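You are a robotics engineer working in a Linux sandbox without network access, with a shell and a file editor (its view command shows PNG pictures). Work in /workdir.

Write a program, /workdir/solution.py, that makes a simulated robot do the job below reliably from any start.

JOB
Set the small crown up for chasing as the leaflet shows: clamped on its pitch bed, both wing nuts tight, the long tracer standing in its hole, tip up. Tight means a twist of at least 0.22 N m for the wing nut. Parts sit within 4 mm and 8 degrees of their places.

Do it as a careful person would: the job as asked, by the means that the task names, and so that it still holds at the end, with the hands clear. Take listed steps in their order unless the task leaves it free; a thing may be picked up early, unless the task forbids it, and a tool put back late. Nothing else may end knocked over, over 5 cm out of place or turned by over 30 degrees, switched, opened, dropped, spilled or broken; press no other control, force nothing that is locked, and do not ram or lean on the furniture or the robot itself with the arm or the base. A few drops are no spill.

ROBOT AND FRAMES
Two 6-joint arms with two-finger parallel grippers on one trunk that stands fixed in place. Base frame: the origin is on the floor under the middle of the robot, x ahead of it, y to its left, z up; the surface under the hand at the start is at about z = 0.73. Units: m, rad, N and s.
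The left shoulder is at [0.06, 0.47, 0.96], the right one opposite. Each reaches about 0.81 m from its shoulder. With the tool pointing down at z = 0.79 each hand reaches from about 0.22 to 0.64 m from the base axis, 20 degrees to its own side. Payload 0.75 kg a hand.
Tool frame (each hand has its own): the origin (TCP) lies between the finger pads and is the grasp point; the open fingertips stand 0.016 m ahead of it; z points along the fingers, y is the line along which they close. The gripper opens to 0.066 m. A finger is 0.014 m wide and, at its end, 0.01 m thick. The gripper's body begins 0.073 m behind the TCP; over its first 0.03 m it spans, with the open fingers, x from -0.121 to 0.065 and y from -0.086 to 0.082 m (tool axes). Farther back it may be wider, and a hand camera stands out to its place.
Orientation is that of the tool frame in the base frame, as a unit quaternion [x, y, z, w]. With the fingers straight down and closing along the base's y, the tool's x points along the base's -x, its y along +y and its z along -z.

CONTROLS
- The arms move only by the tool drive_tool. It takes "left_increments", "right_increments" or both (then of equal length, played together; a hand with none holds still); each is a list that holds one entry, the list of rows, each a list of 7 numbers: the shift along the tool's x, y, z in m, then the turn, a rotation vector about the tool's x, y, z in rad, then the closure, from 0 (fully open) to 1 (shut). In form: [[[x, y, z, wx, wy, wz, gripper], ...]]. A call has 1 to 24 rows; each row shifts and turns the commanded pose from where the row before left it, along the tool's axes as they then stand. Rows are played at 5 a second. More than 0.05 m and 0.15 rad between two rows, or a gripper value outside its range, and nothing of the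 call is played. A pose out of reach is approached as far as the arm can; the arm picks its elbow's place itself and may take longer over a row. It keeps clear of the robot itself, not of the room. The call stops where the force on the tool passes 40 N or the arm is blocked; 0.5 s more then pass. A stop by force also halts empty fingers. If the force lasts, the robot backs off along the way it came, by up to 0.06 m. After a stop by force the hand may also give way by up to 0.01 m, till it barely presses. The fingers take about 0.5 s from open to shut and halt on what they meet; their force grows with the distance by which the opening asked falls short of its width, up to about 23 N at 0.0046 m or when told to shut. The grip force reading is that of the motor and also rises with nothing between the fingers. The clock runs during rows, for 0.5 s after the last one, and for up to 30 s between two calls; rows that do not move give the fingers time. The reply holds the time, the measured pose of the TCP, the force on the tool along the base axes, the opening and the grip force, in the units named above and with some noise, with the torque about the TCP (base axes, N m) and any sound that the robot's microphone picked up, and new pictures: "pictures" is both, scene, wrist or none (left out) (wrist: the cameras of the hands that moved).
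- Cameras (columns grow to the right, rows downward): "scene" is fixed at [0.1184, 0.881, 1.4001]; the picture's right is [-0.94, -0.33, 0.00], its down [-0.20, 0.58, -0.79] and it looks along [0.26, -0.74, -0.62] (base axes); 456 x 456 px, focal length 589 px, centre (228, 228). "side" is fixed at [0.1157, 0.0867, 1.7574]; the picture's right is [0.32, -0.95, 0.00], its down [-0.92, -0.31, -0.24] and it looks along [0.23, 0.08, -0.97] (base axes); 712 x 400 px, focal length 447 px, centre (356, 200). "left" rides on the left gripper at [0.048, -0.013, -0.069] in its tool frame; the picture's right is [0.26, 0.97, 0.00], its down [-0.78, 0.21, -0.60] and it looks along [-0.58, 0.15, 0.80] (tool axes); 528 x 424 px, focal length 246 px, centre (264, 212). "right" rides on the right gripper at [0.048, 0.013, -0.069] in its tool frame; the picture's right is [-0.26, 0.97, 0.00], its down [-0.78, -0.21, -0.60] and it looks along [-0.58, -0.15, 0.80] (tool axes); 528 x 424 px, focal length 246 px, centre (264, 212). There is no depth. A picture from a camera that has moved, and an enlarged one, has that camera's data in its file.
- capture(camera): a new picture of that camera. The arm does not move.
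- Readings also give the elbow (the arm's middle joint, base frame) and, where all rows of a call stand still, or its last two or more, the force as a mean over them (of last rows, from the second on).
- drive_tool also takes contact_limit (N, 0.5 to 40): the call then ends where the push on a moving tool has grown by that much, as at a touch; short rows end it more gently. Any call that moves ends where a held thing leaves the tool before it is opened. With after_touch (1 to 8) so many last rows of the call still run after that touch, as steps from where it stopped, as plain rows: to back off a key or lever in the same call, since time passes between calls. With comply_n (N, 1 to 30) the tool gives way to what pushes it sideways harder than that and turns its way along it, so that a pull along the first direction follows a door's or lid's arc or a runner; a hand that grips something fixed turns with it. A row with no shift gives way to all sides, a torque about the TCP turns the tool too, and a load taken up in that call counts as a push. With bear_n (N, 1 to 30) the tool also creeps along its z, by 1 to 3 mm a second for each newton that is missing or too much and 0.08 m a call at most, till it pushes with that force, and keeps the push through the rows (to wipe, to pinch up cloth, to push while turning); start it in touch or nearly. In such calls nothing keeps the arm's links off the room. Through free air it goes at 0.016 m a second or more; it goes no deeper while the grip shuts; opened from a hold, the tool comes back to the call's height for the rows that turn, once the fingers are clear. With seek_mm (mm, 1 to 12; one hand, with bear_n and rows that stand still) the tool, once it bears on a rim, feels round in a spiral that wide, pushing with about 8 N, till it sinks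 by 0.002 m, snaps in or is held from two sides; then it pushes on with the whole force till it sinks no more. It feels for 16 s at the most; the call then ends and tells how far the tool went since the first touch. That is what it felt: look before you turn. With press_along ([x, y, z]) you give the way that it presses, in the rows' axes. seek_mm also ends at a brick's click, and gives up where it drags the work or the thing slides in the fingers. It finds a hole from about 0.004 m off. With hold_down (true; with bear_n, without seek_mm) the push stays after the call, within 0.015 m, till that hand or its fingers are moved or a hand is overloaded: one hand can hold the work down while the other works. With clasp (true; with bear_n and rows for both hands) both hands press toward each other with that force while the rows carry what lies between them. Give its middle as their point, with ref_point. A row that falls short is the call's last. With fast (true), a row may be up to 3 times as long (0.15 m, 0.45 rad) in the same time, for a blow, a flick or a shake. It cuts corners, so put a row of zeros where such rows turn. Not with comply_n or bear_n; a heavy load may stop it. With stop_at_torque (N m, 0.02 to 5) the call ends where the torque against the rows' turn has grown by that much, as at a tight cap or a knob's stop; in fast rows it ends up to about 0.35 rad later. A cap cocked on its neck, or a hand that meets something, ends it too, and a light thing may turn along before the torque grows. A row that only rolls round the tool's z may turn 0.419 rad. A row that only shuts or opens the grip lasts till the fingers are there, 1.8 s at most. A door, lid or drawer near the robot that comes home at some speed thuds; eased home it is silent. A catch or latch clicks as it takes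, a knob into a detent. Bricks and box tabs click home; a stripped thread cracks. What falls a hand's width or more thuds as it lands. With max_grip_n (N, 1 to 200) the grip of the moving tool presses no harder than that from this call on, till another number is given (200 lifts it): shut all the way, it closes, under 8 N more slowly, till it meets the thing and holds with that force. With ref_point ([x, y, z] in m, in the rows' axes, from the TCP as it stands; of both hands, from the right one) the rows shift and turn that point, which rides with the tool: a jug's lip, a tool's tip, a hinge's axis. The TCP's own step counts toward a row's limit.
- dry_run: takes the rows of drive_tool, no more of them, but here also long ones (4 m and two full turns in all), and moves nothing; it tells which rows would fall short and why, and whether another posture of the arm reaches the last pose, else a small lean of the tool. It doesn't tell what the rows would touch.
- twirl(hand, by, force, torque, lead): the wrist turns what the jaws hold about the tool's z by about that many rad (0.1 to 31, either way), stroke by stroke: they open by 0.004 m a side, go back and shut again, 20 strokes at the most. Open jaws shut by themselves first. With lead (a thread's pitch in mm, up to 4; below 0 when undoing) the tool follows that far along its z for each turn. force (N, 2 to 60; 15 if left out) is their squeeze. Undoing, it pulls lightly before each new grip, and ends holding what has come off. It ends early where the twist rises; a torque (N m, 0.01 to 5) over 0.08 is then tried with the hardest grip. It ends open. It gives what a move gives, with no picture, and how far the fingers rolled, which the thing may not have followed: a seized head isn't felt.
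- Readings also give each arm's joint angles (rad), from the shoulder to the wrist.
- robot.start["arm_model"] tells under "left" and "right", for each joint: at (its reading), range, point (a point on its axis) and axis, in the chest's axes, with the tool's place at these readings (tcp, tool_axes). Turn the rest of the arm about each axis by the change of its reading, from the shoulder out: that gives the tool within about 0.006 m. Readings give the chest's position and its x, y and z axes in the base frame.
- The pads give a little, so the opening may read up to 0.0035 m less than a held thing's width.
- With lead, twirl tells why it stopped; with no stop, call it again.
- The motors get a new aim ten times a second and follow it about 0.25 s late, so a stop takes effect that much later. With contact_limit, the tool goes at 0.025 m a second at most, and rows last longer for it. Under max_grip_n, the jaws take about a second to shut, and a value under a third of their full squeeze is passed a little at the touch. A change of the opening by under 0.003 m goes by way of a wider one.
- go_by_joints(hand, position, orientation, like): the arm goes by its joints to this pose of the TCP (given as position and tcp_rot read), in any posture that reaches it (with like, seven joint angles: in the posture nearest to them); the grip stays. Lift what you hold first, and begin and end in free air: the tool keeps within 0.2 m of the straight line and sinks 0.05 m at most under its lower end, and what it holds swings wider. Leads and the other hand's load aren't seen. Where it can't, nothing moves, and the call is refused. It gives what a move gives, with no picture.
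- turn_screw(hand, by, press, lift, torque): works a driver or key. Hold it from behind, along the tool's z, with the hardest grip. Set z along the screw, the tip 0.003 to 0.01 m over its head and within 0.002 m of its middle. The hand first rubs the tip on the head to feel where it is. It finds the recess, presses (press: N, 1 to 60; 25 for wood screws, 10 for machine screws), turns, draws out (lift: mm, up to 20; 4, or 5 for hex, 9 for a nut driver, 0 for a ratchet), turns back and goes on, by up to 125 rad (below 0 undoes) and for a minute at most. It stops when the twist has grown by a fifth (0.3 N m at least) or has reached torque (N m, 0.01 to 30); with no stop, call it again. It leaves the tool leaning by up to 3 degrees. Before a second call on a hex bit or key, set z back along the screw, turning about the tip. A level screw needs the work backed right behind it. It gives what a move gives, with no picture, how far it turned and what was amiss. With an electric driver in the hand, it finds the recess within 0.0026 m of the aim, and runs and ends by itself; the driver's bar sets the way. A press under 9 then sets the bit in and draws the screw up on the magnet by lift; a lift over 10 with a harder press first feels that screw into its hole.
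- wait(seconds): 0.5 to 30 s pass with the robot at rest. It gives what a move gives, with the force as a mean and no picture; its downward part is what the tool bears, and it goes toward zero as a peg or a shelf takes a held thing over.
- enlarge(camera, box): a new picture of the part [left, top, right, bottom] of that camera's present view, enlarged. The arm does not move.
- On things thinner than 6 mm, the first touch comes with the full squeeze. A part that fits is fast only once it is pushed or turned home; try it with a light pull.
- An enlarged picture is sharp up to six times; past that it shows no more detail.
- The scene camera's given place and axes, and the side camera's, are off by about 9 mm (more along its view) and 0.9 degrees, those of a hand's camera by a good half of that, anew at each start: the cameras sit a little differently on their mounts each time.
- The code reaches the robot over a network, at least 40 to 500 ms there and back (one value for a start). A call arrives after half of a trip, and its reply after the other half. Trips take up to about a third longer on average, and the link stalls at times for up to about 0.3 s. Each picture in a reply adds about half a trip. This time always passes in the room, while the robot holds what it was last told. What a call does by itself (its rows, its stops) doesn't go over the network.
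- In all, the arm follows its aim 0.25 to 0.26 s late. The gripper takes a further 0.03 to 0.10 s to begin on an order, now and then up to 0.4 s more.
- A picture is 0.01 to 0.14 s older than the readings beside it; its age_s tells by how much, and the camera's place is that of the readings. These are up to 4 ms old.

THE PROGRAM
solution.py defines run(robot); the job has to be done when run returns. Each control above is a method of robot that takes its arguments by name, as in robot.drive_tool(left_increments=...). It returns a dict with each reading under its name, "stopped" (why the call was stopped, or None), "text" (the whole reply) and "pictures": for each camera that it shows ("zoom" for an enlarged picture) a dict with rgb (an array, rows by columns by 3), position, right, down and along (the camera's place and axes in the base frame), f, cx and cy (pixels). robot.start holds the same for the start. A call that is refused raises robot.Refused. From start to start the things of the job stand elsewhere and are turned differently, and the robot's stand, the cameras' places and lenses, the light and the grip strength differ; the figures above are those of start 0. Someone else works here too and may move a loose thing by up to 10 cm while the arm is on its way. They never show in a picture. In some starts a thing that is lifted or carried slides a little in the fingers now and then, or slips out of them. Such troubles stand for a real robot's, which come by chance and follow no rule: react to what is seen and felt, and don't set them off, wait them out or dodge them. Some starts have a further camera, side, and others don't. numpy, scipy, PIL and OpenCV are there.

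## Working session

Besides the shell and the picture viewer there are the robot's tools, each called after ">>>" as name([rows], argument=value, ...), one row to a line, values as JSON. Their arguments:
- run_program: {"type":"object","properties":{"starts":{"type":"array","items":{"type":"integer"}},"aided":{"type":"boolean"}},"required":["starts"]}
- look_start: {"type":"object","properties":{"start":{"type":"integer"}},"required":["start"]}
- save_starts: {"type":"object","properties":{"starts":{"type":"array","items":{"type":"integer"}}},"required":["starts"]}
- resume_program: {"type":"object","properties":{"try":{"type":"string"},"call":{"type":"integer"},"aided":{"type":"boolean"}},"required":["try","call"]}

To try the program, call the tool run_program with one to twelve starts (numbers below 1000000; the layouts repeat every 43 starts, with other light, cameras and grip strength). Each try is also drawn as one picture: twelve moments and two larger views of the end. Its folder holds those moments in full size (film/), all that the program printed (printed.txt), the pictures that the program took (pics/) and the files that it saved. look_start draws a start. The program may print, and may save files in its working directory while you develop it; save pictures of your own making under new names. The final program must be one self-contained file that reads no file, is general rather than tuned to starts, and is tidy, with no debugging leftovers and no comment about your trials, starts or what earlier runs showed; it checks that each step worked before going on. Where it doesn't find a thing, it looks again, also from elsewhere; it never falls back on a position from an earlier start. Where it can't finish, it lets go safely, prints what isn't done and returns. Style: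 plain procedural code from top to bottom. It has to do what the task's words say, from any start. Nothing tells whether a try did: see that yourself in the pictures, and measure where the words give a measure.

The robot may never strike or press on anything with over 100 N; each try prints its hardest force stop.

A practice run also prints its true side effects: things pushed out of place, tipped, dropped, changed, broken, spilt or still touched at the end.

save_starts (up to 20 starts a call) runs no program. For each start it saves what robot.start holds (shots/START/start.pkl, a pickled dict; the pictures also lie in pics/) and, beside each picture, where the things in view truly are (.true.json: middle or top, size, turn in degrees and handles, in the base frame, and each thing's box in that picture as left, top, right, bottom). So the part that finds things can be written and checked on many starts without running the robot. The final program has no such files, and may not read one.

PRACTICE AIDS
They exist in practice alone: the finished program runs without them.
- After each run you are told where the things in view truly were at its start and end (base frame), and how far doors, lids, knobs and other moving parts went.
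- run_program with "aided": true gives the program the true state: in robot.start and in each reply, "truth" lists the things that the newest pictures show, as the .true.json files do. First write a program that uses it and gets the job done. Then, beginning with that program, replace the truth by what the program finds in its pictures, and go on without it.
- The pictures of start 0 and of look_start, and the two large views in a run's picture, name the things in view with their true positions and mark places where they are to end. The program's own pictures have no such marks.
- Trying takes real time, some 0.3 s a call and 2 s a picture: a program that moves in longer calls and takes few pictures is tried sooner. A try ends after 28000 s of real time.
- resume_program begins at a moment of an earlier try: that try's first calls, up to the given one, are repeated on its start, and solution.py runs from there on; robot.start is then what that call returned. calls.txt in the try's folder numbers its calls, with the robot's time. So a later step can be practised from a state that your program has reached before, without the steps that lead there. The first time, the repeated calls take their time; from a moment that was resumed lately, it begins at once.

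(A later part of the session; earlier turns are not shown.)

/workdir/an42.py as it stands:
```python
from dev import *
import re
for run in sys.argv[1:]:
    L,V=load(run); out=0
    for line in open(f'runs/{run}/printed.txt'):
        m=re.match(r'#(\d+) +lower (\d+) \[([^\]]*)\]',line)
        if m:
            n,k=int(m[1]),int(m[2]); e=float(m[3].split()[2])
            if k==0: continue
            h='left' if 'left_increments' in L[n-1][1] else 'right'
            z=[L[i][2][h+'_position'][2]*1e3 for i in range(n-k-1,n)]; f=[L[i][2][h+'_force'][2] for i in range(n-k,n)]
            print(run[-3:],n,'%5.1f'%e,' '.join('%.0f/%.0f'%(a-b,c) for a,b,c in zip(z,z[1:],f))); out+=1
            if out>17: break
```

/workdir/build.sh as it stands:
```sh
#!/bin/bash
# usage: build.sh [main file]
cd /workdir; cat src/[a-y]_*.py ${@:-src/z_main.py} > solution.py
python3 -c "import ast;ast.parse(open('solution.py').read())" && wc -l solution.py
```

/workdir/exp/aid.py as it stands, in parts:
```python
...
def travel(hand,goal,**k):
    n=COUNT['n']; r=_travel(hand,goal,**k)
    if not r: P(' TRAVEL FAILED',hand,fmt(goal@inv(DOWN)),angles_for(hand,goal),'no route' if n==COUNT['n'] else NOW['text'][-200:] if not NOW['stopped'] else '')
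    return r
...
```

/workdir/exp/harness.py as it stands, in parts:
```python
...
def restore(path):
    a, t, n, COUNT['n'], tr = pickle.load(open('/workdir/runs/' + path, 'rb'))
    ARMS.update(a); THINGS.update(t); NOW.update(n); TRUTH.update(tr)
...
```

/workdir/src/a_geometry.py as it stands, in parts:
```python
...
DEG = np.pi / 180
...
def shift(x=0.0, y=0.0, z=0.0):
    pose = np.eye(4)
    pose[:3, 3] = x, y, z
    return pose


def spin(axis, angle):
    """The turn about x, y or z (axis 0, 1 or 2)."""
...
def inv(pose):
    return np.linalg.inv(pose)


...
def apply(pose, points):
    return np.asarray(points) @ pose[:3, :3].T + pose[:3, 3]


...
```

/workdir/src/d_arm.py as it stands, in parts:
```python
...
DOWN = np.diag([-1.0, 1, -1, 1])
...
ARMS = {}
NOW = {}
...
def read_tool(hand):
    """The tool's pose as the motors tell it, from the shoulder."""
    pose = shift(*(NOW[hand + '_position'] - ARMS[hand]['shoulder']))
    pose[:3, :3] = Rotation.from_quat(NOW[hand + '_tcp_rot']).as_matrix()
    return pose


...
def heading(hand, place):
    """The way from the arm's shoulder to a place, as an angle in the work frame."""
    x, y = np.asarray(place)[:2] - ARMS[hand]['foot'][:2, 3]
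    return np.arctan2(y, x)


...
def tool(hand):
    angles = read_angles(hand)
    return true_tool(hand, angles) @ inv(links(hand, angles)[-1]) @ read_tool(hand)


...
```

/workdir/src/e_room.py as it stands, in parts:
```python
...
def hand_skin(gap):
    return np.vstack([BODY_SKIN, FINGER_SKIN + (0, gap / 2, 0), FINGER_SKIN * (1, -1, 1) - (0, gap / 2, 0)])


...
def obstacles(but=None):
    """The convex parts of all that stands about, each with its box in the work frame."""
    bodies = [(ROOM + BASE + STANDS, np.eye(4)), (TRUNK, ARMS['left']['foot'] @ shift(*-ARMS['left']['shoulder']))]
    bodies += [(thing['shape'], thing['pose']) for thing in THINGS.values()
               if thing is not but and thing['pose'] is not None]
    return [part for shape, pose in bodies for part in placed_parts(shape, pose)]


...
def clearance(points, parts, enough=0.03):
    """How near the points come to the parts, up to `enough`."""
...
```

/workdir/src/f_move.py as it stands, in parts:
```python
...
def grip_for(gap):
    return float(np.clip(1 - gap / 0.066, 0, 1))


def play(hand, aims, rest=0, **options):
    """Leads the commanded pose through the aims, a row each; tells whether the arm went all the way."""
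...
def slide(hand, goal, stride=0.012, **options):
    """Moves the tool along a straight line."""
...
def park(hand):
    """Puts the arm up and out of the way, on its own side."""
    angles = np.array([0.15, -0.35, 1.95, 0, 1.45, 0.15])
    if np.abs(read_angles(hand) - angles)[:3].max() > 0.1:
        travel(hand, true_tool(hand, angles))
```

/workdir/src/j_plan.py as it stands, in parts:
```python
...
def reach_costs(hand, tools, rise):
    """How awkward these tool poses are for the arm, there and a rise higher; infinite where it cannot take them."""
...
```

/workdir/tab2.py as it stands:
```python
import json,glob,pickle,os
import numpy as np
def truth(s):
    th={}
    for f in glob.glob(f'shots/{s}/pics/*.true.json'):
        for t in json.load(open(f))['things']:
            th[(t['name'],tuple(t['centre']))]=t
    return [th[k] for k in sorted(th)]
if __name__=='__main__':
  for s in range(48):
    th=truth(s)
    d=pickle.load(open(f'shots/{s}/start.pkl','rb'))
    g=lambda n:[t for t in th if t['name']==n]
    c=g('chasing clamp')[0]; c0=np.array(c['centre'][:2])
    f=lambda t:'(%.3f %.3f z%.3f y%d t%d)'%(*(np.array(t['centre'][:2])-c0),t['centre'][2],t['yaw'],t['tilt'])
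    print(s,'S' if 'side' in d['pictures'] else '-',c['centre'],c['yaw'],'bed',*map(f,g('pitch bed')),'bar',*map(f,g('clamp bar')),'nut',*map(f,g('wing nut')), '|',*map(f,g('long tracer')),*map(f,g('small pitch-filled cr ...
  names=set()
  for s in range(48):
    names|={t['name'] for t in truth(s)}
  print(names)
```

```bash
cd /workdir && python3 tab2.py | cut -c1-250
```

```text
0 S [0.367, 0.202, 0.807] -90.0 bed (0.156 0.039 z0.760 y-58 t0) bar (0.129 -0.197 z0.756 y-126 t13) nut (-0.039 -0.233 z0.756 y-20 t0) (0.218 -0.299 z0.756 y4 t0) | (0.133 -0.285 z0.764 y-90 t90) (-0.040 0.245 z0.780 y0 t90)
1 S [0.367, 0.102, 0.807] -90.0 bed (0.183 0.102 z0.760 y110 t0) bar (-0.022 -0.242 z0.752 y46 t0) nut (-0.055 -0.152 z0.756 y-2 t0) (0.190 -0.124 z0.756 y-36 t0) | (0.133 -0.285 z0.764 y-90 t90) (-0.040 0.245 z0.780 y0 t90)
2 S [0.367, 0.002, 0.807] -90.0 bed (0.098 0.327 z0.760 y17 t0) bar (0.159 -0.067 z0.752 y-16 t0) nut (-0.044 -0.295 z0.756 y126 t0) (0.043 -0.282 z0.756 y30 t0) | (0.133 -0.285 z0.764 y-90 t90) (-0.040 0.245 z0.780 y0 t90)
3 S [0.417, 0.052, 0.807] -90.0 bed (0.081 0.184 z0.760 y175 t0) bar (0.020 -0.190 z0.761 y-90 t0) nut (-0.061 -0.322 z0.756 y34 t0) (0.204 -0.155 z0.756 y-128 t0) | (0.133 -0.285 z0.764 y-90 t90) (-0.040 0.245 z0.780 y0 t90)
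4 S [0.367, 0.002, 0.807] -90.0 bed (0.043 0.302 z0.760 y-83 t0) bar (-0.024 -0.297 z0.752 y-126 t0) nut (0.114 -0.347 z0.756 y71 t0) (0.130 -0.187 z0.756 y99 t0) | (0.133 -0.285 z0.764 y-90 t90) (-0.040 0.245 z0.780 y0 t90)
5 S [0.417, 0.002, 0.807] -90.0 bed (0.134 0.226 z0.760 y-116 t0) bar (0.020 -0.190 z0.761 y-90 t0) nut (0.055 -0.242 z0.756 y-99 t0) (0.146 -0.069 z0.756 y132 t0) | (0.133 -0.285 z0.764 y-90 t90) (-0.040 0.245 z0.780 y0 t90)
6 S [0.417, 0.052, 0.807] -90.0 bed (0.083 0.297 z0.760 y-144 t0) bar (0.057 -0.326 z0.752 y-83 t0) nut (0.055 -0.240 z0.756 y-98 t0) (0.181 -0.047 z0.756 y-15 t0) | (0.133 -0.285 z0.764 y-90 t90) (-0.040 0.245 z0.780 y0 t90)
7 S [0.367, 0.002, 0.807] -90.0 bed (0.168 0.312 z0.760 y-34 t0) bar (0.186 -0.072 z0.752 y172 t0) nut (0.002 -0.281 z0.756 y92 t0) (0.126 -0.238 z0.756 y145 t0) | (0.133 -0.285 z0.764 y-90 t90) (-0.040 0.245 z0.780 y0 t90)
8 S [0.417, 0.002, 0.807] -90.0 bed (0.125 0.265 z0.760 y137 t0) bar (0.020 -0.190 z0.761 y-90 t0) nut (0.072 -0.236 z0.756 y-144 t0) (0.125 -0.341 z0.756 y46 t0) | (0.133 -0.285 z0.764 y-90 t90) (-0.040 0.245 z0.780 y0 t90)
9 S [0.417, -0.048, 0.807] -90.0 bed (0.109 0.196 z0.760 y165 t0) bar (0.155 -0.132 z0.752 y153 t0) nut (-0.116 -0.316 z0.756 y7 t0) (-0.097 -0.206 z0.756 y-23 t0) | (0.133 -0.285 z0.764 y-90 t90) (-0.040 0.245 z0.780 y0 t90)
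10 S [0.367, 0.002, 0.807] -90.0 bed (0.177 0.279 z0.760 y-81 t0) bar (0.145 -0.210 z0.752 y-56 t0) nut (0.112 -0.361 z0.756 y-7 t0) (0.151 -0.059 z0.756 y171 t0) | (0.133 -0.285 z0.764 y-90 t90) (-0.040 0.245 z0.780 y0 t90)
11 S [0.417, 0.052, 0.807] -90.0 bed (0.125 0.309 z0.760 y-153 t0) bar (0.020 -0.190 z0.761 y-90 t0) nut (-0.074 -0.354 z0.756 y-54 t0) (-0.023 -0.300 z0.756 y141 t0) | (0.133 -0.285 z0.764 y-90 t90) (-0.040 0.245 z0.780 y0 t90)
12 S [0.417, 0.052, 0.807] -90.0 bed (0.095 0.221 z0.760 y14 t0) bar (-0.016 -0.239 z0.752 y-90 t0) nut (-0.124 -0.187 z0.756 y100 t0) (0.207 -0.183 z0.756 y-7 t0) | (0.133 -0.285 z0.764 y-90 t90) (-0.040 0.245 z0.780 y0 t90)
13 S [0.417, 0.002, 0.807] -90.0 bed (0.044 0.222 z0.760 y-99 t0) bar (0.136 -0.140 z0.752 y-7 t0) nut (-0.041 -0.149 z0.756 y9 t0) (0.192 -0.149 z0.756 y89 t0) | (0.133 -0.285 z0.764 y-90 t90) (-0.040 0.245 z0.780 y0 t90)
14 S [0.367, 0.202, 0.807] -90.0 bed (0.166 -0.044 z0.760 y-95 t0) bar (0.043 -0.228 z0.756 y-94 t13) nut (-0.073 -0.254 z0.756 y-105 t0) (-0.044 -0.381 z0.741 y26 t0) | (0.133 -0.285 z0.764 y-90 t90) (-0.040 0.245 z0.780 y0 t90)
15 S [0.417, -0.048, 0.807] -90.0 bed (0.045 0.198 z0.760 y-86 t0) bar (0.137 -0.108 z0.752 y-168 t0) nut (-0.023 -0.244 z0.756 y132 t0) (0.043 -0.254 z0.756 y16 t0) | (0.133 -0.285 z0.764 y-90 t90) (-0.040 0.245 z0.780 y0 t90)
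16 S [0.467, 0.102, 0.807] -90.0 bed (0.165 0.280 z0.760 y123 t0) bar (0.020 -0.190 z0.761 y-90 t0) nut (0.017 -0.300 z0.756 y-110 t0) (0.089 -0.355 z0.756 y-90 t0) | (0.133 -0.285 z0.764 y-90 t90) (-0.040 0.245 z0.780 y0 t90)
17 S [0.367, 0.002, 0.807] -90.0 bed (0.169 0.259 z0.760 y130 t0) bar (0.110 -0.357 z0.752 y-89 t0) nut (-0.055 -0.225 z0.756 y-131 t0) (0.185 -0.109 z0.756 y130 t0) | (0.133 -0.285 z0.764 y-90 t90) (-0.040 0.245 z0.780 y0 t90)
18 S [0.417, -0.048, 0.807] -90.0 bed (0.096 0.195 z0.760 y97 t0) bar (0.104 -0.209 z0.752 y125 t0) nut (-0.053 -0.247 z0.756 y152 t0) (-0.031 -0.399 z0.738 y-3 t98) | (0.133 -0.285 z0.764 y-90 t90) (-0.040 0.245 z0.780 y0 t90)
19 S [0.367, 0.002, 0.807] -90.0 bed (0.155 0.244 z0.760 y41 t0) bar (0.000 -0.265 z0.756 y141 t11) nut (0.006 -0.389 z0.738 y35 t98) (0.139 -0.161 z0.756 y81 t0) | (0.133 -0.285 z0.764 y-90 t90) (-0.040 0.245 z0.780 y0 t90)
20 S [0.467, 0.102, 0.807] -90.0 bed (0.114 0.310 z0.760 y108 t0) bar (-0.011 -0.350 z0.752 y93 t0) nut (-0.110 -0.225 z0.756 y169 t0) (0.142 -0.324 z0.756 y-1 t0) | (0.133 -0.285 z0.764 y-90 t90) (-0.040 0.245 z0.780 y0 t90)
21 S [0.367, 0.002, 0.807] -90.0 bed (0.060 0.262 z0.760 y111 t0) bar (0.040 -0.234 z0.752 y-87 t0) nut (0.124 -0.066 z0.756 y172 t0) (0.162 -0.119 z0.756 y-113 t0) | (0.133 -0.285 z0.764 y-90 t90) (-0.040 0.245 z0.780 y0 t90)
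22 S [0.417, 0.052, 0.807] -90.0 bed (0.136 0.183 z0.760 y90 t0) bar (-0.041 -0.342 z0.752 y91 t0) nut (-0.007 -0.153 z0.756 y-165 t0) (0.127 -0.332 z0.756 y-50 t0) | (0.133 -0.285 z0.764 y-90 t90) (-0.040 0.245 z0.780 y0 t90)
23 S [0.367, -0.098, 0.807] -90.0 bed (0.080 0.223 z0.760 y-38 t0) bar (-0.005 -0.351 z0.752 y-97 t0) nut (0.015 -0.147 z0.756 y176 t0) (0.215 -0.285 z0.756 y-101 t0) | (0.133 -0.285 z0.764 y-90 t90) (-0.040 0.245 z0.780 y0 t90)
24 S [0.467, 0.102, 0.807] -90.0 bed (0.142 0.184 z0.760 y164 t0) bar (0.028 -0.239 z0.752 y-80 t0) nut (-0.071 -0.310 z0.756 y26 t0) (0.185 -0.343 z0.756 y-40 t0) | (0.133 -0.285 z0.764 y-90 t90) (-0.040 0.245 z0.780 y0 t90)
25 S [0.417, -0.048, 0.807] -90.0 bed (0.118 0.286 z0.760 y-151 t0) bar (0.128 -0.113 z0.752 y1 t0) nut (-0.104 -0.171 z0.756 y-90 t0) (-0.038 -0.398 z0.738 y-3 t98) | (0.133 -0.285 z0.764 y-90 t90) (-0.040 0.245 z0.780 y0 t90)
26 S [0.367, 0.002, 0.807] -90.0 bed (0.081 0.236 z0.760 y21 t0) bar (0.162 -0.095 z0.752 y30 t0) nut (-0.091 -0.298 z0.756 y175 t0) (0.048 -0.244 z0.756 y-62 t0) | (0.133 -0.285 z0.764 y-90 t90) (-0.040 0.245 z0.780 y0 t90)
27 S [0.367, 0.002, 0.807] -90.0 bed (0.064 0.235 z0.760 y178 t0) bar (-0.025 -0.261 z0.752 y57 t0) nut (0.131 -0.115 z0.756 y-74 t0) (0.172 -0.249 z0.756 y176 t0) | (0.133 -0.285 z0.764 y-90 t90) (-0.040 0.245 z0.780 y0 t90)
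28 S [0.367, 0.002, 0.807] -90.0 bed (0.124 0.312 z0.760 y-124 t0) bar (0.130 -0.233 z0.752 y101 t0) nut (-0.032 -0.154 z0.756 y168 t0) (0.046 -0.304 z0.756 y-14 t0) | (0.133 -0.285 z0.764 y-90 t90) (-0.040 0.245 z0.780 y0 t90)
29 S [0.367, 0.052, 0.807] -90.0 bed (0.104 0.318 z0.760 y-165 t0) bar (0.020 -0.190 z0.761 y-90 t0) nut (-0.086 -0.317 z0.756 y-171 t0) (0.090 -0.250 z0.756 y-27 t0) | (0.133 -0.285 z0.764 y-90 t90) (-0.040 0.245 z0.780 y0 t90)
30 S [0.417, -0.048, 0.807] -90.0 bed (0.061 0.351 z0.760 y-89 t0) bar (0.020 -0.190 z0.761 y-90 t0) nut (-0.120 -0.226 z0.756 y-34 t0) (-0.095 -0.284 z0.756 y-61 t0) | (0.133 -0.285 z0.764 y-90 t90) (-0.040 0.245 z0.780 y0 t90)
31 S [0.417, 0.102, 0.807] -90.0 bed (0.180 0.248 z0.760 y94 t0) bar (-0.011 -0.250 z0.752 y98 t0) nut (-0.130 -0.142 z0.756 y-91 t0) (-0.024 -0.334 z0.756 y144 t0) | (0.133 -0.285 z0.764 y-90 t90) (-0.040 0.245 z0.780 y0 t90)
32 S [0.417, -0.048, 0.807] -90.0 bed (0.129 0.228 z0.760 y-36 t0) bar (0.129 -0.244 z0.752 y-98 t0) nut (-0.047 -0.322 z0.756 y-56 t0) (0.147 -0.093 z0.756 y-57 t0) | (0.133 -0.285 z0.764 y-90 t90) (-0.040 0.245 z0.780 y0 t90)
33 S [0.367, -0.048, 0.807] -90.0 bed (0.160 0.101 z0.760 y136 t0) bar (0.155 -0.121 z0.752 y23 t0) nut (0.032 -0.213 z0.756 y81 t0) (0.142 -0.366 z0.756 y15 t0) | (0.133 -0.285 z0.764 y-90 t90) (-0.040 0.245 z0.780 y0 t90)
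34 S [0.367, -0.098, 0.807] -90.0 bed (0.112 0.284 z0.760 y-84 t0) bar (0.015 -0.267 z0.756 y150 t7) nut (0.104 -0.386 z0.738 y7 t98) (0.152 -0.222 z0.756 y-4 t0) | (0.133 -0.285 z0.764 y-90 t90) (-0.040 0.245 z0.780 y0 t90)
35 S [0.417, -0.098, 0.807] -90.0 bed (0.138 0.206 z0.760 y159 t0) bar (-0.036 -0.250 z0.752 y-70 t0) nut (0.080 -0.337 z0.756 y83 t0) (0.129 -0.236 z0.756 y38 t0) | (0.133 -0.285 z0.764 y-90 t90) (-0.040 0.245 z0.780 y0 t90)
36 S [0.367, 0.002, 0.807] -90.0 bed (0.086 0.274 z0.760 y61 t0) bar (0.102 -0.180 z0.758 y79 t6) nut (0.126 -0.369 z0.756 y-112 t0) (0.135 0.017 z0.756 y156 t0) | (0.133 -0.285 z0.764 y-90 t90) (-0.040 0.245 z0.780 y0 t90)
37 S [0.467, 0.052, 0.807] -90.0 bed (0.135 0.310 z0.760 y34 t0) bar (-0.028 -0.268 z0.757 y-174 t5) nut (0.052 -0.270 z0.756 y-121 t0) (0.109 -0.337 z0.756 y162 t0) | (0.133 -0.285 z0.764 y-90 t90) (-0.040 0.245 z0.780 y0 t90)
38 S [0.367, 0.002, 0.807] -90.0 bed (0.139 0.280 z0.760 y-155 t0) bar (0.000 -0.293 z0.752 y6 t0) nut (0.097 -0.244 z0.756 y166 t0) (0.195 -0.162 z0.756 y3 t0) | (0.133 -0.285 z0.764 y-90 t90) (-0.040 0.245 z0.780 y0 t90)
39 S [0.417, -0.098, 0.807] -90.0 bed (0.088 0.324 z0.760 y-100 t0) bar (0.020 -0.190 z0.761 y-90 t0) nut (0.001 -0.349 z0.756 y-127 t0) (0.202 -0.174 z0.756 y19 t0) | (0.133 -0.285 z0.764 y-90 t90) (-0.040 0.245 z0.780 y0 t90)
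40 S [0.417, 0.002, 0.807] -90.0 bed (0.113 0.286 z0.760 y39 t0) bar (0.020 -0.190 z0.761 y-90 t0) nut (0.152 -0.023 z0.756 y39 t0) (0.159 -0.175 z0.756 y-18 t0) | (0.133 -0.285 z0.764 y-90 t90) (-0.040 0.245 z0.780 y0 t90)
41 S [0.367, 0.002, 0.807] -90.0 bed (0.047 0.306 z0.760 y-107 t0) bar (0.155 -0.179 z0.752 y170 t0) nut (-0.101 -0.341 z0.756 y95 t0) (0.037 -0.318 z0.756 y6 t0) | (0.132 -0.285 z0.764 y-90 t90) (-0.040 0.245 z0.780 y0 t90)
42 S [0.417, -0.048, 0.807] -90.0 bed (0.072 0.330 z0.760 y-31 t0) bar (0.020 -0.190 z0.761 y-90 t0) nut (0.087 -0.367 z0.756 y-112 t0) (0.196 -0.133 z0.756 y146 t0) | (0.133 -0.285 z0.764 y-90 t90) (-0.040 0.245 z0.780 y0 t90)
43 S [0.367, 0.202, 0.807] -90.0 bed (0.156 0.039 z0.760 y-58 t0) bar (0.129 -0.197 z0.756 y-126 t13) nut (-0.039 -0.233 z0.756 y-20 t0) (0.218 -0.299 z0.756 y4 t0) | (0.133 -0.285 z0.764 y-90 t90) (-0.040 0.245 z0.780 y0 t90)
44 S [0.367, 0.102, 0.807] -90.0 bed (0.183 0.102 z0.760 y110 t0) bar (-0.022 -0.242 z0.752 y46 t0) nut (-0.055 -0.152 z0.756 y-2 t0) (0.190 -0.124 z0.756 y-36 t0) | (0.133 -0.285 z0.764 y-90 t90) (-0.040 0.245 z0.780 y0 t90)
45 S [0.367, 0.002, 0.807] -90.0 bed (0.098 0.327 z0.760 y17 t0) bar (0.159 -0.067 z0.752 y-15 t0) nut (-0.044 -0.295 z0.756 y126 t0) (0.043 -0.282 z0.756 y30 t0) | (0.133 -0.285 z0.764 y-90 t90) (-0.040 0.245 z0.780 y0 t90)
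46 S [0.417, 0.052, 0.807] -90.0 bed (0.081 0.184 z0.760 y175 t0) bar (0.020 -0.190 z0.761 y-90 t0) nut (-0.061 -0.322 z0.756 y34 t0) (0.204 -0.155 z0.756 y-128 t0) | (0.133 -0.285 z0.764 y-90 t90) (-0.040 0.245 z0.780 y0 t90)
47 S [0.367, 0.002, 0.807] -90.0 bed (0.043 0.302 z0.760 y-83 t0) bar (-0.024 -0.297 z0.752 y-126 t0) nut (0.114 -0.347 z0.756 y71 t0) (0.130 -0.187 z0.756 y99 t0) | (0.133 -0.285 z0.764 y-90 t90) (-0.040 0.245 z0.780 y0 t90)
{'pitch bed', 'blue name plate', 'grey work board', 'leaflet', 'small pitch-filled crown', 'chasing clamp', 'red name plate', 'long tracer', 'plate block', 'clamp bar', 'yellow name plate', 'wing nut'}
```

```bash
cd /workdir && python3 an42.py 032_start0 032_start18 032_start3 032_start42 | cut -c1-200
```

```text
rt0 73  -0.6 3/2 6/2 1/4 3/3 2/2 2/3 5/3
rt0 90   0.8 3/0 3/1 4/0 2/0 3/-0 4/0 3/0 2/0 2/2
rt0 106  -0.7 3/3 4/3 3/3 3/2 3/2 3/3 3/4 2/2
rt0 123   2.0 3/1 3/-0 2/1 3/-1 3/1 3/1 3/0 3/2 1/5 0/9 0/12
rt0 138  -0.2 5/2 3/3 1/2 4/3 6/2 3/2 1/3
rt0 161   0.8 2/2 3/3 4/2 2/3 3/3 3/3 3/3 3/4 3/3 3/4 2/4 3/4 2/5 1/8 1/12 0/15 0/18
rt0 177  -0.9 7/2 0/3 2/2 2/2 3/3 5/2 5/3
rt0 197   1.0 3/2 2/3 3/3 4/2 2/2 3/3 4/4 2/7 0/8 0/8 0/12 0/13
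rt0 216   1.2 3/3 3/2 4/3 2/3 3/3 3/4 3/2 2/7 0/10 0/11 0/12 0/10
rt0 233   0.1 3/3 3/3 3/3 3/3 3/2 2/4 3/3 2/2
rt0 353   2.8 3/2 2/2 1/2 4/2 3/3 3/3 4/4 -1/2 -0/2
t18 73  -2.6 4/2 2/2 4/1 3/2 1/3 2/3 3/3 5/1
t18 89   1.7 3/-0 2/0 2/-1 4/-1 1/-0 4/1 3/1 1/3 0/4 1/5
t18 102  -0.3 2/3 2/2 4/2 3/4 3/3 2/2 3/4
t18 115   5.2 4/0 1/0 0/-0 3/-0 5/1 0/4 0/7
t18 132   1.1 5/-1 3/1 3/-0 1/0 3/1 4/-0 1/1 5/0 2/1 0/4 0/5 0/6 0/7
t18 148   0.4 3/2 3/3 4/3 3/3 4/3 3/4 3/3 2/3
t18 163   2.0 5/-0 4/0 2/0 2/1 2/1 4/0 1/4 0/5 0/6
t18 177   0.7 3/3 2/2 3/3 5/3 2/2 1/3
t18 196   2.1 4/1 1/-0 3/1 3/0 5/0 1/0 3/1 3/1 3/2 1/3 0/6 0/7 0/8
t18 211   0.3 3/3 4/3 3/2 4/2 4/3 3/3 0/3 1/2
t18 231   1.2 3/2 8/-3 1/3 3/-0 1/3 4/2 4/3 4/2 1/2 4/3 0/3 0/9 0/9 0/11
t18 246  -0.6 2/3 4/3 3/3 2/4 3/2 3/3 4/2
t18 264   1.1 4/2 4/3 3/3 1/4 4/3 2/4 0/7 0/10 0/10 0/13
t18 281  -3.8 6/-2 -0/2 7/-1 2/0 4/0 2/1 1/1 6/-0
t18 463   0.4 3/3 2/2 4/3 3/2 3/3 2/3 3/3 1/4
t18 479   0.5 3/3 3/3 3/2 3/3 3/3 3/2 3/2 1/6
rt3 75  -1.7 0/3 3/3 3/3 4/4 5/3 2/3 1/3 3/2
rt3 94   1.0 2/-2 2/-2 2/-1 2/-1 2/0 2/0 4/-1 2/0 1/1 0/4 0/5 0/6 0/8
rt3 110  -0.6 3/3 3/3 4/3 2/2 4/3 2/3 4/2 2/3
rt3 125  11.1 2/-4 3/-4 0/-3 1/-3 3/-2 2/-3 4/-3 1/-2 0/-3
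rt3 142   1.7 4/1 6/-1 3/-1 2/-1 2/0 3/1 2/1 3/0 3/1 3/1 0/4 0/8 0/11
rt3 159   0.4 2/2 0/3 5/2 3/3 5/3 3/2 1/3 0/3 1/2
rt3 175   1.0 3/3 3/3 3/4 5/2 2/3 1/2 0/5 0/7 0/8
rt3 191  -0.9 0/0 3/1 1/2 3/3 5/2 3/2 5/1 0/1 1/2 2/2
rt3 215   1.5 2/3 4/3 2/3 3/3 5/3 2/2 2/4 4/3 3/2 3/2 2/3 2/3 3/5 0/9 0/10 0/12 0/12
rt3 230  -3.3 4/2 5/3 4/2 5/3 -1/3 7/4
rt3 249   1.6 1/3 4/2 2/2 4/3 5/2 1/3 2/2 2/5 0/7 0/8 0/9
rt3 263  -0.2 5/3 3/3 2/3 4/2 4/3 3/3
rt3 281   2.1 3/3 3/1 2/3 3/3 3/3 3/3 3/3 1/10 0/11 0/9
rt3 299   2.0 3/2 1/3 2/3 6/2 2/3 2/3 2/3 1/10 0/11 0/12 -0/7
t42 73   0.2 3/2 3/3 3/3 4/2 2/3 5/2 3/3
t42 91   1.0 3/-1 3/-0 3/0 6/-1 2/-1 2/-0 1/2 1/5 0/7 0/10 0/10 0/12
t42 105  -0.4 1/3 4/3 2/3 4/3 3/4 4/3 3/4
t42 121   2.1 2/-0 3/1 0/1 3/-0 2/-0 4/0 4/2 0/1 -0/4 0/8
t42 136   0.4 4/3 3/3 3/2 2/4 3/2 3/3 3/4
t42 161   1.1 2/-4 2/-2 0/-2 2/-3 0/-2 1/-2 3/-0 3/-2 0/-1 1/0 4/0 3/-0 4/0 1/0 1/1 0/2 0/4 0/5 0/6
t42 176  -1.2 3/2 3/2 2/3 3/4 4/4 3/3 2/3
t42 197   1.0 4/2 2/3 4/4 5/3 1/4 4/3 3/2 1/3 4/2 2/3 4/4 0/3 0/6 0/10 0/10
t42 213   0.2 4/2 1/3 3/4 4/2 4/3 4/3 -0/2 2/3
t42 231   0.7 4/0 -0/1 1/1 3/1 3/0 2/1 4/1 2/2 2/1 1/3
t42 247   6.8 3/1 2/0 4/1 1/1 4/1 0/0 -0/1
t42 358   0.3 2/3 3/3 2/3 3/3 3/3 3/4 4/1 1/4
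t42 376   1.4 2/2 2/3 4/3 2/3 3/4 2/8 0/6 0/11 0/11 0/12
t42 391  -2.4 3/4 4/4 2/3 5/3 2/4 8/-0
t42 539  14.4 3/-0 3/1 -0/0 0/2
t42 618  -0.1 3/2 3/3 3/3 2/4 2/3 4/2 4/3 2/4 2/4
t42 635   0.6 3/2 2/3 3/2 3/4 4/2 3/2 3/3 0/5 1/6
t42 650  -0.5 3/3 3/3 4/4 2/4 3/3 3/4 2/4 2/3
```

```bash
cd /workdir && cat > exp/e20.py <<'EOF'
def main(robot):
    restore('032_start42/ck_ready.pkl')
    hand='right'; park('left'); ARMS[hand]['grip']=grip_for(0.03)
    place=np.array([-0.07,-0.29,0]); out=heading(hand,place)
    for lean,flip,side in [(0,0,0),(20,0,0),(40,0,0),(58,0,0),(58,180,0),(40,180,0),(20,180,0),(0,90,0),(30,90,0)]:
        R=spin(2,out)@spin(1,-lean*DEG)@spin(2,(flip if flip!=180 else 170)*DEG)@DOWN
        goal=shift(*place)@R@shift(z=-0.016)
        if flip==90: goal=shift(z=.015*np.sin(lean*DEG))@goal
        if not travel(hand,shift(z=.03)@goal): print('no',lean,flip); continue
        slide(hand,shift(z=.018)@goal,.008,rest=1)
        rows=[]
        for k in range(40):
            down=(read_tool(hand)@inv(tool(hand)))[:3,2]*-0.0015
            play(hand,[shift(*down)@ARMS[hand]['aim']])
            T=tool(hand); g=NOW[hand+'_finger_gap']
            low=apply(T,hand_skin(g))[:,2].min(); tip=apply(T,[(0,g/2,.016),(0,-g/2,.016)])[:,2].min()
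            rows.append('%.1f/%.0f'%(tip*1e3,NOW[hand+'_force'][2]))
            if NOW[hand+'_force'][2]>14: break
        print(lean,flip,'up in tool',T[2,:3].round(2),'model low %.1f'%(low*1e3),' '.join(rows[-12:]))
        slide(hand,shift(z=.04)@tool(hand),.008,rest=1)
EOF
./build.sh exp/harness.py exp/e20.py
```

```text
1728 solution.py
```

>>> resume_program(try="032_start42", call=61, aided=true)

```text
start 42: the program ran to its end; ended at 165 s after 37 calls; force stops 0; side effects: none; picture: runs/033_start42/film.png
truly, at the start (base frame, m): pitch bed middle [0.489, 0.282, 0.76], turned -31.0 degrees; small pitch-filled crown middle [0.377, 0.197, 0.78], turned 0.0 degrees; clamp bar middle [0.437, -0.238, 0.761], turned -90.0 degrees; long tracer middle [0.55, -0.333, 0.764], turned -90.0 degrees; wing nut middle [0.504, -0.415, 0.756], turned -112.0 degrees; wing nut middle [0.613, -0.181, 0.756], turned 146.0 degrees; chasing clamp middle [0.417, -0.048, 0.807], turned -90.0 degrees; grey work board middle [0.452, -0.048, 0.747], turned -90.0 degrees
truly, at the end (base frame, m): pitch bed middle [0.489, 0.282, 0.76], turned -31.0 degrees; small pitch-filled crown middle [0.376, 0.197, 0.78], turned 0.0 degrees; clamp bar middle [0.437, -0.238, 0.761], turned -90.0 degrees; long tracer middle [0.55, -0.333, 0.764], turned -90.0 degrees; wing nut middle [0.504, -0.415, 0.756], turned -112.0 degrees; wing nut middle [0.613, -0.181, 0.756], turned 146.0 degrees; chasing clamp middle [0.417, -0.048, 0.807], turned -90.0 degrees; blue name plate middle [0.417, 0.455, 0.766], turned -90.0 degrees; grey work board middle [0.452, -0.048, 0.747], turned -90.0 degrees; red name plate middle [0.465, 0.455, 0.766], turned -90.0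 degrees; yellow name plate middle [0.513, 0.455, 0.766], turned -90.0 degrees; plate block middle [0.465, 0.455, 0.74], turned -90.0 degrees; blue checked cloth middle [0.504, 0.631, 0.747]; divider middle [0.665, 0.428, 0.768], turned -90.0 degrees
0 0 up in tool [-0. -0. -1.] model low -1.0 10.8/3 9.3/3 8.0/3 6.5/3 5.6/4 3.8/3 2.3/3 0.9/4 -0.5/3 -1.0/8 -1.0/11 -1.0/19
no 20 0
no 40 0
no 58 0
no 58 180
no 40 180
no 20 180
0 90 up in tool [-0.  0. -1.] model low -1.1 11.8/4 9.6/3 7.9/3 6.4/2 4.8/4 3.3/2 1.7/3 1.2/3 -0.9/4 -1.0/9 -1.0/12 -1.0/19
no 30 90
```

```bash
cd /workdir && cat > exp/e20.py <<'EOF'
def main(robot):
    restore('032_start42/ck_ready.pkl')
    hand='right'; park('left'); ARMS[hand]['grip']=grip_for(0.03)
    for lean,flip in [(20,0),(40,0),(55,0),(55,180),(40,180),(20,180),(25,90)]:
        best=(np.inf,None)
        for place in [(x,y,0) for x in (-.1,-.06,-.02,.02,.06) for y in (-.33,-.29,-.25)]:
          for out in np.arange(0,360,15)*DEG:
            goal=shift(*place)@spin(2,out)@spin(1,-lean*DEG)@spin(2,flip*DEG)@DOWN@shift(z=-0.016)
            if flip==90: goal=shift(z=.015*np.sin(lean*DEG))@goal
            c=reach_costs(hand,goal[None],.03)[0]
            if c<best[0] and clearance(apply(shift(z=.02)@goal,hand_skin(.03)),obstacles())>.008: best=c,goal
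        goal=best[1]
        if goal is None or not travel(hand,shift(z=.03)@goal): print('no',lean,flip); continue
        slide(hand,shift(z=.02)@goal,.008,rest=1)
        rows=[]
        for k in range(40):
            down=(read_tool(hand)@inv(tool(hand)))[:3,2]*-0.0015
            play(hand,[shift(*down)@ARMS[hand]['aim']])
            T=tool(hand); g=NOW[hand+'_finger_gap']
            low=apply(T,hand_skin(g))[:,2].min(); tip=apply(T,[(0,g/2,.016),(0,-g/2,.016)])[:,2].min()
            rows.append('%.1f/%.0f'%(tip*1e3,NOW[hand+'_force'][2]))
            if NOW[hand+'_force'][2]>14: break
        print(lean,flip,'up in tool',T[2,:3].round(2),'model low %.1f'%(low*1e3),' '.join(rows[-12:]))
        slide(hand,shift(z=.04)@tool(hand),.008,rest=1)
EOF
./build.sh exp/harness.py exp/e20.py
```

```text
1732 solution.py
```

>>> resume_program(try="032_start42", call=61, aided=true)

```text
start 42: the program ran to its end; ended at 264 s after 116 calls; force stops 0; side effects: none; picture: runs/034_start42/film.png
truly, at the start (base frame, m): pitch bed middle [0.489, 0.282, 0.76], turned -31.0 degrees; small pitch-filled crown middle [0.377, 0.197, 0.78], turned 0.0 degrees; clamp bar middle [0.437, -0.238, 0.761], turned -90.0 degrees; long tracer middle [0.55, -0.333, 0.764], turned -90.0 degrees; wing nut middle [0.504, -0.415, 0.756], turned -112.0 degrees; wing nut middle [0.613, -0.181, 0.756], turned 146.0 degrees; chasing clamp middle [0.417, -0.048, 0.807], turned -90.0 degrees; grey work board middle [0.452, -0.048, 0.747], turned -90.0 degrees
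truly, at the end (base frame, m): pitch bed middle [0.489, 0.282, 0.76], turned -31.0 degrees; small pitch-filled crown middle [0.376, 0.197, 0.78], turned 0.0 degrees; clamp bar middle [0.437, -0.238, 0.761], turned -90.0 degrees; long tracer middle [0.55, -0.333, 0.764], turned -90.0 degrees; wing nut middle [0.504, -0.415, 0.756], turned -112.0 degrees; wing nut middle [0.613, -0.181, 0.756], turned 146.0 degrees; blue name plate middle [0.417, 0.455, 0.766], turned -90.0 degrees; red name plate middle [0.465, 0.455, 0.766], turned -90.0 degrees; yellow name plate middle [0.513, 0.455, 0.766], turned -90.0 degrees; plate block middle [0.465, 0.455, 0.74], turned -90.0 degrees; chasing clamp middle [0.417, -0.048, 0.807], turned -90.0 degrees; grey work board middle [0.452, -0.048, 0.747], turned -90.0 degrees; blue checked cloth middle [0.504, 0.631, 0.747]; divider middle [0.665, 0.428, 0.768], turned -90.0 degrees
20 0 up in tool [-0.34 -0.01 -0.94] model low -1.6 14.6/3 13.6/3 11.8/4 10.5/4 8.4/3 7.3/4 6.2/3 4.5/4 3.1/4 1.4/4 1.3/8 1.3/17
40 0 up in tool [-0.65 -0.   -0.76] model low -2.5 15.7/4 14.7/4 12.6/4 11.0/3 9.7/4 7.7/3 5.9/4 4.8/4 3.2/5 3.1/10 3.1/12 3.1/16
55 0 up in tool [-0.82 -0.01 -0.57] model low -2.6 13.3/4 12.0/4 10.9/5 9.1/4 7.8/5 7.0/4 4.8/6 4.7/8 4.7/9 4.8/10 4.6/14 4.7/14
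55 180 up in tool [ 0.82 -0.   -0.57] model low -32.0 19.2/6 17.6/6 16.4/6 15.7/6 13.5/6 12.3/5 10.5/5 9.1/6 7.8/6 7.7/19
40 180 up in tool [ 0.65  0.   -0.76] model low 2.5 17.5/4 16.4/4 15.3/4 13.4/4 11.7/5 11.0/4 9.1/6 6.9/4 5.0/6 4.4/4 3.4/10 3.4/15
20 180 up in tool [ 0.34 -0.   -0.94] model low 0.9 16.2/3 13.9/4 12.7/3 10.2/4 8.8/3 7.2/4 5.9/3 4.4/4 3.1/4 1.5/6 1.4/12 1.4/17
25 90 up in tool [ 0.01 -0.42 -0.91] model low 2.3 16.2/3 15.1/3 13.0/4 11.7/3 10.9/3 9.2/4 7.5/4 6.1/3 4.3/4 3.2/8 3.1/12 2.9/22
```

```bash
cd /workdir && for s in 3 18 0; do echo "== $s"; awk '/CK bar/{f=1} f' runs/032_start$s/printed.txt | grep -v stroke | cut -c1-190 | head -34; done
```

```text
== 3
CK bar call 219
#219 plan nut ('right', np.int64(0), '[-60.  -70.   31.6] [0. 0. 0.]', False, 5.8) 2.7s
#223  confirm nut True s0.51 moved [-0.3 -0.8  0.7] [-0.2 -0.3 -0.1] T[-0.5 -1.1  0.8] y-128.0 t0
#230   lower 6 [-1.6 -1.1 -3.3] [-0.2  0.2 -0.3] F [-13.1, -6.6, 3.5]
#234   held True s0.62 moved [-0.9 -0.4  1.4] [-0.2  0.1 -0.3] gap 0.0169 at [ 205.  -156.4   42.7] [-0.5 -0.1 52.2] T[-0.   0.7 -0.4] y-128.0 t0
#234  put_down 
#237   held True s0.63 moved [ 0.6 -0.  -0.4] [ 0.3  0.6 -0.2] gap 0.0169 at [-64.7 -68.6  74.9] [-0.4  0.7  0.1] T[ 0.5  0.5 -0.1] y-180.0 t1
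#249   lower 11 [0.8 0.8 1.6] [ 0.3 -0.1  0.3] F [-1.9, -1.2, 8.9]
#251 plan nut ('left', np.int64(5), '[ 68.   46.  122.5] [0. 0. 0.]', True, 2.1) 0.1s
#256  confirm nut True s0.74 moved [0.5 0.7 0.5] [ 0.2 -0.1  0.4] T[-0.6 -0.4  0. ] y-180.0 t0
#263   lower 6 [-0.4 -1.7 -0.2] [-0.7  0.1  0.3] F [2.5, -4.1, 2.6]
#267   held True s0.68 moved [ 1.4  0.1 -0.3] [-1.7  0.5  0.5] gap 0.0168 at [-59.9 -69.1  72.6] [-1.4 -0.3  0.1] T[ 1.1  0.2 -0.4] y-180.0 t1
#269   sight left True [-0.  -0.   0.  -0.1 -0.  -0.1]
#270   held True s0.59 moved [-0.   0.1  0.5] [ 0.1  0.2 -0. ] gap 0.0168 at [ 68.8  48.5 168.8] [ 0.  -0.3  0.2] T[ 0.8  0.5 -1.3] y-180.0 t0
#281   lower 10 [ 0.4 -0.   2.1] [-0.3 -0.   0. ] F [7.5, -6.8, 9.2]
#283   held True s0.59 moved [ 1.  -0.1  1.6] [-0.6  1.1  3.4] gap 0.0163 at [ 69.6  46.1 122.2] [-0.3 -1.  -3.4] T[1.4 0.1 0.1] y177.0 t0
#286   sight left True [-0.  0.  0.  0.  0. -0.]
#287   held True s0.62 moved [0.5 0.  3.6] [-0.   0.6  0.6] gap 0.0154 at [ 69.7  47.5 164.8] [ 0.1 -0.5 -0.8] T[ 0.6  0.5 -0.3] y179.0 t0
#299   lower 11 [ 0.7 -0.1  2. ] [-0.3 -0.5  0. ] F [-7.9, 8.2, 6.7]
#301   held True s0.61 moved [ 0.9 -0.1  1.2] [0.2 0.  0.1] gap 0.0149 at [ 69.7  46.2 122.4] [-0.1 -0.5 -0. ] T[1.6 0.2 0.4] y-180.0 t0
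#302   LOST nut [67. 46. 15.]
#304  study nut s0.00 NONE [-16.  59.  11.] T[ 68  46 133] y-174.0 t0
#307  study nut s0.05 NONE [-82. 137.  11.] T[ 68  46 133] y-174.0 t0
#310  study nut s0.00 NONE [-46.  17.  11.] T[ 68  46 133] y-174.0 t0
#321  study nut s0.01 NONE [ 212. -211.   11.] T[ 68  46 133] y-174.0 t0
#323  study nut s0.00 NONE [ 119. -199.   11.] T[ 68  46 133] y-174.0 t0
#325  study nut s0.00 NONE [  68. -307.   11.] T[ 68  46 133] y-174.0 t0
#328  study nut s0.00 NONE [269. 302.  11.] T[ 68  46 133] y-174.0 t0
#330  study nut s0.00 NONE [176. 365.  11.] T[ 68  46 133] y-174.0 t0
#332  study nut s0.00 NONE [101. 311.  11.] T[ 68  46 133] y-174.0 t0
#334  study nut s0.00 NONE [173. 137.  11.] T[ 68  46 133] y-174.0 t0
#336  study nut s0.00 NONE [107. 230.  11.] T[ 68  46 133] y-174.0 t0
#338  study nut s0.00 NONE [188. 134.  11.] T[ 68  46 133] y-174.0 t0
#354  study nut s0.00 NONE [173.  -7.  11.] T[ 68  46 133] y-174.0 t0
== 18
CK bar call 235
#235 plan other nut ('right', np.int64(2), '[ 68.   46.  122.5] [ 0.  0. 45.]', True, 2.6) 0.1s
#238  confirm other nut True s0.62 moved [0.5 0.1 0.7] [ 0.2  0.5 -0. ] T[ 0.5 -0.5  0.7] y152.0 t0
#246   lower 7 [-0.5 -0.5 -0.6] [0.2 0.1 0.1] F [-0.3, 0.5, 2.5]
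#250   held True s0.68 moved [-0.1 -0.   0.7] [-0.1  1.5  0.2] gap 0.0173 at [ -54.8 -249.8   43.5] [  0.9   0.4 152.4] T[ 0.3 -0.6 -0.6] y152.0 t1
#252   sight right False [0. 0. 0. 0. 0. 0.]
#253   held True s0.69 moved [ 0.  -0.1  0.4] [ 0.3 -0.5  0. ] gap 0.0173 at [ 66.8  42.8 165.8] [-0.1 -0.1 45. ] T[ 0.8 -0.2 -0.2] y45.0 t1
#264   lower 10 [ 1.  -0.3  1.1] [-0.2  0.2 -0.2] F [3.3, 2.0, 13.0]
#266   held True s0.72 moved [0.  0.  0.2] [ 2.1 -0.2  4.5] gap 0.0166 at [ 69.   45.7 122.4] [-0.3  0.  39.8] T[ 0.9 -0.2  0.4] y40.0 t0
#270  confirm other nut True s0.58 moved [ 0.2 -0.6  0.7] [-0.6  0.9 -5.2] T[ 0.3 -0.5  1.2] y40.0 t0
#270 SEAT other nut right t 398.8
CK other_nut call 270
#272     see True s0.73 [ 68.5  45.5 122.8] [-0.   0.4 39.6] T[0.  0.  0.8] y40.0 t0
#281   lower 8 [-0.1 -1.8 -3.8] [0.1 0.3 0.2] F [15.0, 16.5, -0.1]
  [442 drive_tool] STOP stopped in row 1 (right hand): the held thing left the tool; the commanded pose is now the measured one
#446 TIGHTEN other nut True t 653.3
CK tight_other_nut call 446
#446 plan nut None 6.7s
#450  study nut s0.71 [ -30.3 -388.7   -4.8] [100.8   5.7  -2.4] T[ 0.1 -0.4  0.2] y-3.0 t98
#450 plan nut ('right', np.int64(47), '[ -90.  -210.     9.2] [99.  0. 30.]', False, 9.5) 6.4s
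#454  confirm nut True s0.56 moved [0.1 0.1 0.1] [-1.8  0.5 -0.2] T[ 0.1 -0.4  0.6] y-3.0 t98
#463   lower 8 [0.9 0.5 0.4] [ 0.   0.4 -0. ] F [-2.3, -1.0, 4.1]
#467   held True s0.60 moved [-0.2 -0.   2.2] [ 1.4 -1.  -0.1] gap 0.0395 at [ -33.  -388.3   36. ] [98.2  8.8 -2.6] T[ 0.3 -1.1 -1.5] y-3.0 t98
#467  put_down 
#470   held True s0.65 moved [ 0.5 -0.1 -0.8] [-0.6 -0.2  0.2] gap 0.0395 at [ -89.3 -208.5   55.3] [98.7 -0.6 29.3] T[-0.   0.1 -0.3] y30.0 t99
#479   lower 8 [-1.3 -0.2  0.5] [ 0.3  0.2 -0. ] F [-4.2, -2.7, 6.3]
#481 plan nut ('right', np.int64(36), '[-68.   46.  122.5] [  0.   0. 180.]', True, 6.3) 5.4s
#485  confirm nut True s0.58 moved [-2.8 -0.7 -0.5] [ 2.3 -7.6 -0.3] T[-0.2  0.  -0.7] y30.0 t98
#485  TAKE FAILED nut 0.0492
#485 plan nut None 4.9s
#488  study nut s0.20 NONE [ -91. -217.   11.] T[ -87 -220    8] y30.0 t98
#491  study nut s0.65 [ -92.8 -210.4    9.2] [98.7  0.4 31.9] T[-0.1  0.4 -0.4] y30.0 t98
#491 plan nut ('right', np.int64(38), '[-68.   46.  122.5] [  0.   0. 180.]', True, 6.3) 4.4s
#494  confirm nut True s0.63 moved [ 0.4  0.1 -0.7] [ 2.8 -7.9 -2.1] T[ 0.2  0.3 -0.9] y30.0 t98
== 0
CK bar call 166
#166 plan other nut ('left', np.int64(23), '[ 68.   46.  122.5] [0. 0. 0.]', True, 2.3) 0.1s
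#169  confirm other nut True s0.67 moved [0.9 1.2 0.5] [ 0.2 -0.   0.2] T[0.2 0.4 0. ] y-20.0 t0
#177   lower 7 [-1.4  1.6 -0.9] [ 0.3  0.1 -0.2] F [-2.5, 5.0, 2.8]
#181   held True s0.71 moved [-0.   0.4  0.3] [-1.  -0.2 -0.1] gap 0.0395 at [ -40.6 -230.2   41.1] [ -1.2  -1.6 160.1] T[ 0.6 -0.5  0. ] y-20.0 t1
#183   sight left True [-0.  -0.1  0.  -0.  -0.   0. ]
#184   held True s0.70 moved [-0.1  0.1 -0. ] [-0.2 -0.3 -0.2] gap 0.0395 at [ 68.9  47.3 168. ] [-0.6 -0.4  0.4] T[ 0.8  0.4 -0. ] y-180.0 t0
#197   lower 12 [1.1 0.4 1. ] [-0.9 -0.1  0.2] F [5.0, -1.1, 12.6]
#199   held True s0.68 moved [ 0.4 -0.   0.2] [-0.2  0.1  0.2] gap 0.0395 at [ 69.1  46.8 122.3] [-0.8 -0.4  0. ] T[1.  0.9 0.3] y180.0 t0
#202   sight left True [-0. -0. -0. -0.  0.  0.]
#203   held True s0.67 moved [-0.5  0.2  3.6] [-0.4 -0.2  0.2] gap 0.0395 at [ 68.4  46.3 165.1] [-0.3 -0.5 -0.2] T[1.3 0.4 0.1] y180.0 t1
#216   lower 12 [1.1 0.5 1.2] [-0.5 -0.3  0.3] F [-1.0, 2.4, 10.0]
#218   held True s0.71 moved [-0.   0.   0.1] [-0.3 -0.3 -0.3] gap 0.0395 at [ 69.1  46.5 122.5] [-0.8 -0.7  0.6] T[1.  0.6 0.5] y-180.0 t0
#222  confirm other nut True s0.64 moved [ 0.1 -0.  -0.1] [-0.7 -0.   0.2] T[0.1 0.1 0.3] y-180.0 t0
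#222 SEAT other nut left t 289.9
CK other_nut call 222
#224     see True s0.77 [ 68.3  46.2 122.3] [  -0.2   -0.5 -179.5] T[0.  0.  0.3] y-180.0 t0
#233   lower 8 [ 0.1 -0.5  0.1] [-0.7 -0.1  0.1] F [1.0, -1.1, 2.5]
  [332 drive_tool] STOP stopped in row 10 (left hand): the torque grew by the amount asked; the commanded pose is now the measured one
#338 TIGHTEN other nut True t 468.1
CK tight_other_nut call 338
#338 plan nut ('right', np.int64(0), '[ -90. -240.    0.] [  0.   0. 150.]', False, 5.6) 3.0s
#343  confirm nut True s0.63 moved [0.  0.1 0.9] [-0.6  0.1 -0.3] T[ 0.5 -0.4  1.4] y4.0 t0
#353   lower 9 [1.7 1.3 2.8] [0.6 0.6 0.2] F [1.7, 3.1, 1.8]
#357   held True s0.69 moved [-0.3  0.2  0.2] [ 0.5  0.7 -0.1] gap 0.0159 at [ 218.1 -300.4   42.2] [-0.3  1.2  3.4] T[ 1.3 -0.4  1.1] y3.0 t1
#357  put_down 
  [358 drive_tool] STOP stopped in row 6 (right hand): the held thing left the tool; the commanded pose is now the measured one
#358  TRAVEL FAILED right [ -89.  -240.1   67.1] [  0.5 -30.  149.9] [ 0.92  0.73  1.41  0.48  1.19 -1.94] 
#359   LOST nut [ 196. -287.   15.]
#359   held FAIL s0.69 moved [0. 0. 0.] [0. 0. 0.] gap 0.0 at [ 195.8 -287.4   72.6] [-3.6  4.1 18. ] T[22.3 36.4 75.5] y48.0 t98
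#363  study nut s0.63 [ 166.9 -316.4   10. ] [98.2  8.2 47.2] T[0.7 0.1 0.4] y48.0 t98
#363 plan nut None 5.2s
#366  study nut s0.63 [ 167.4 -316.5   10.5] [98.   8.6 47.5] T[1.3 0.  1. ] y48.0 t98
#369  study tracer s0.70 [ 133.3 -285.3   18.6] [-68.6  89.1 -68.6] T[ 0.5 -0.3 -0.4] y-90.0 t90
```

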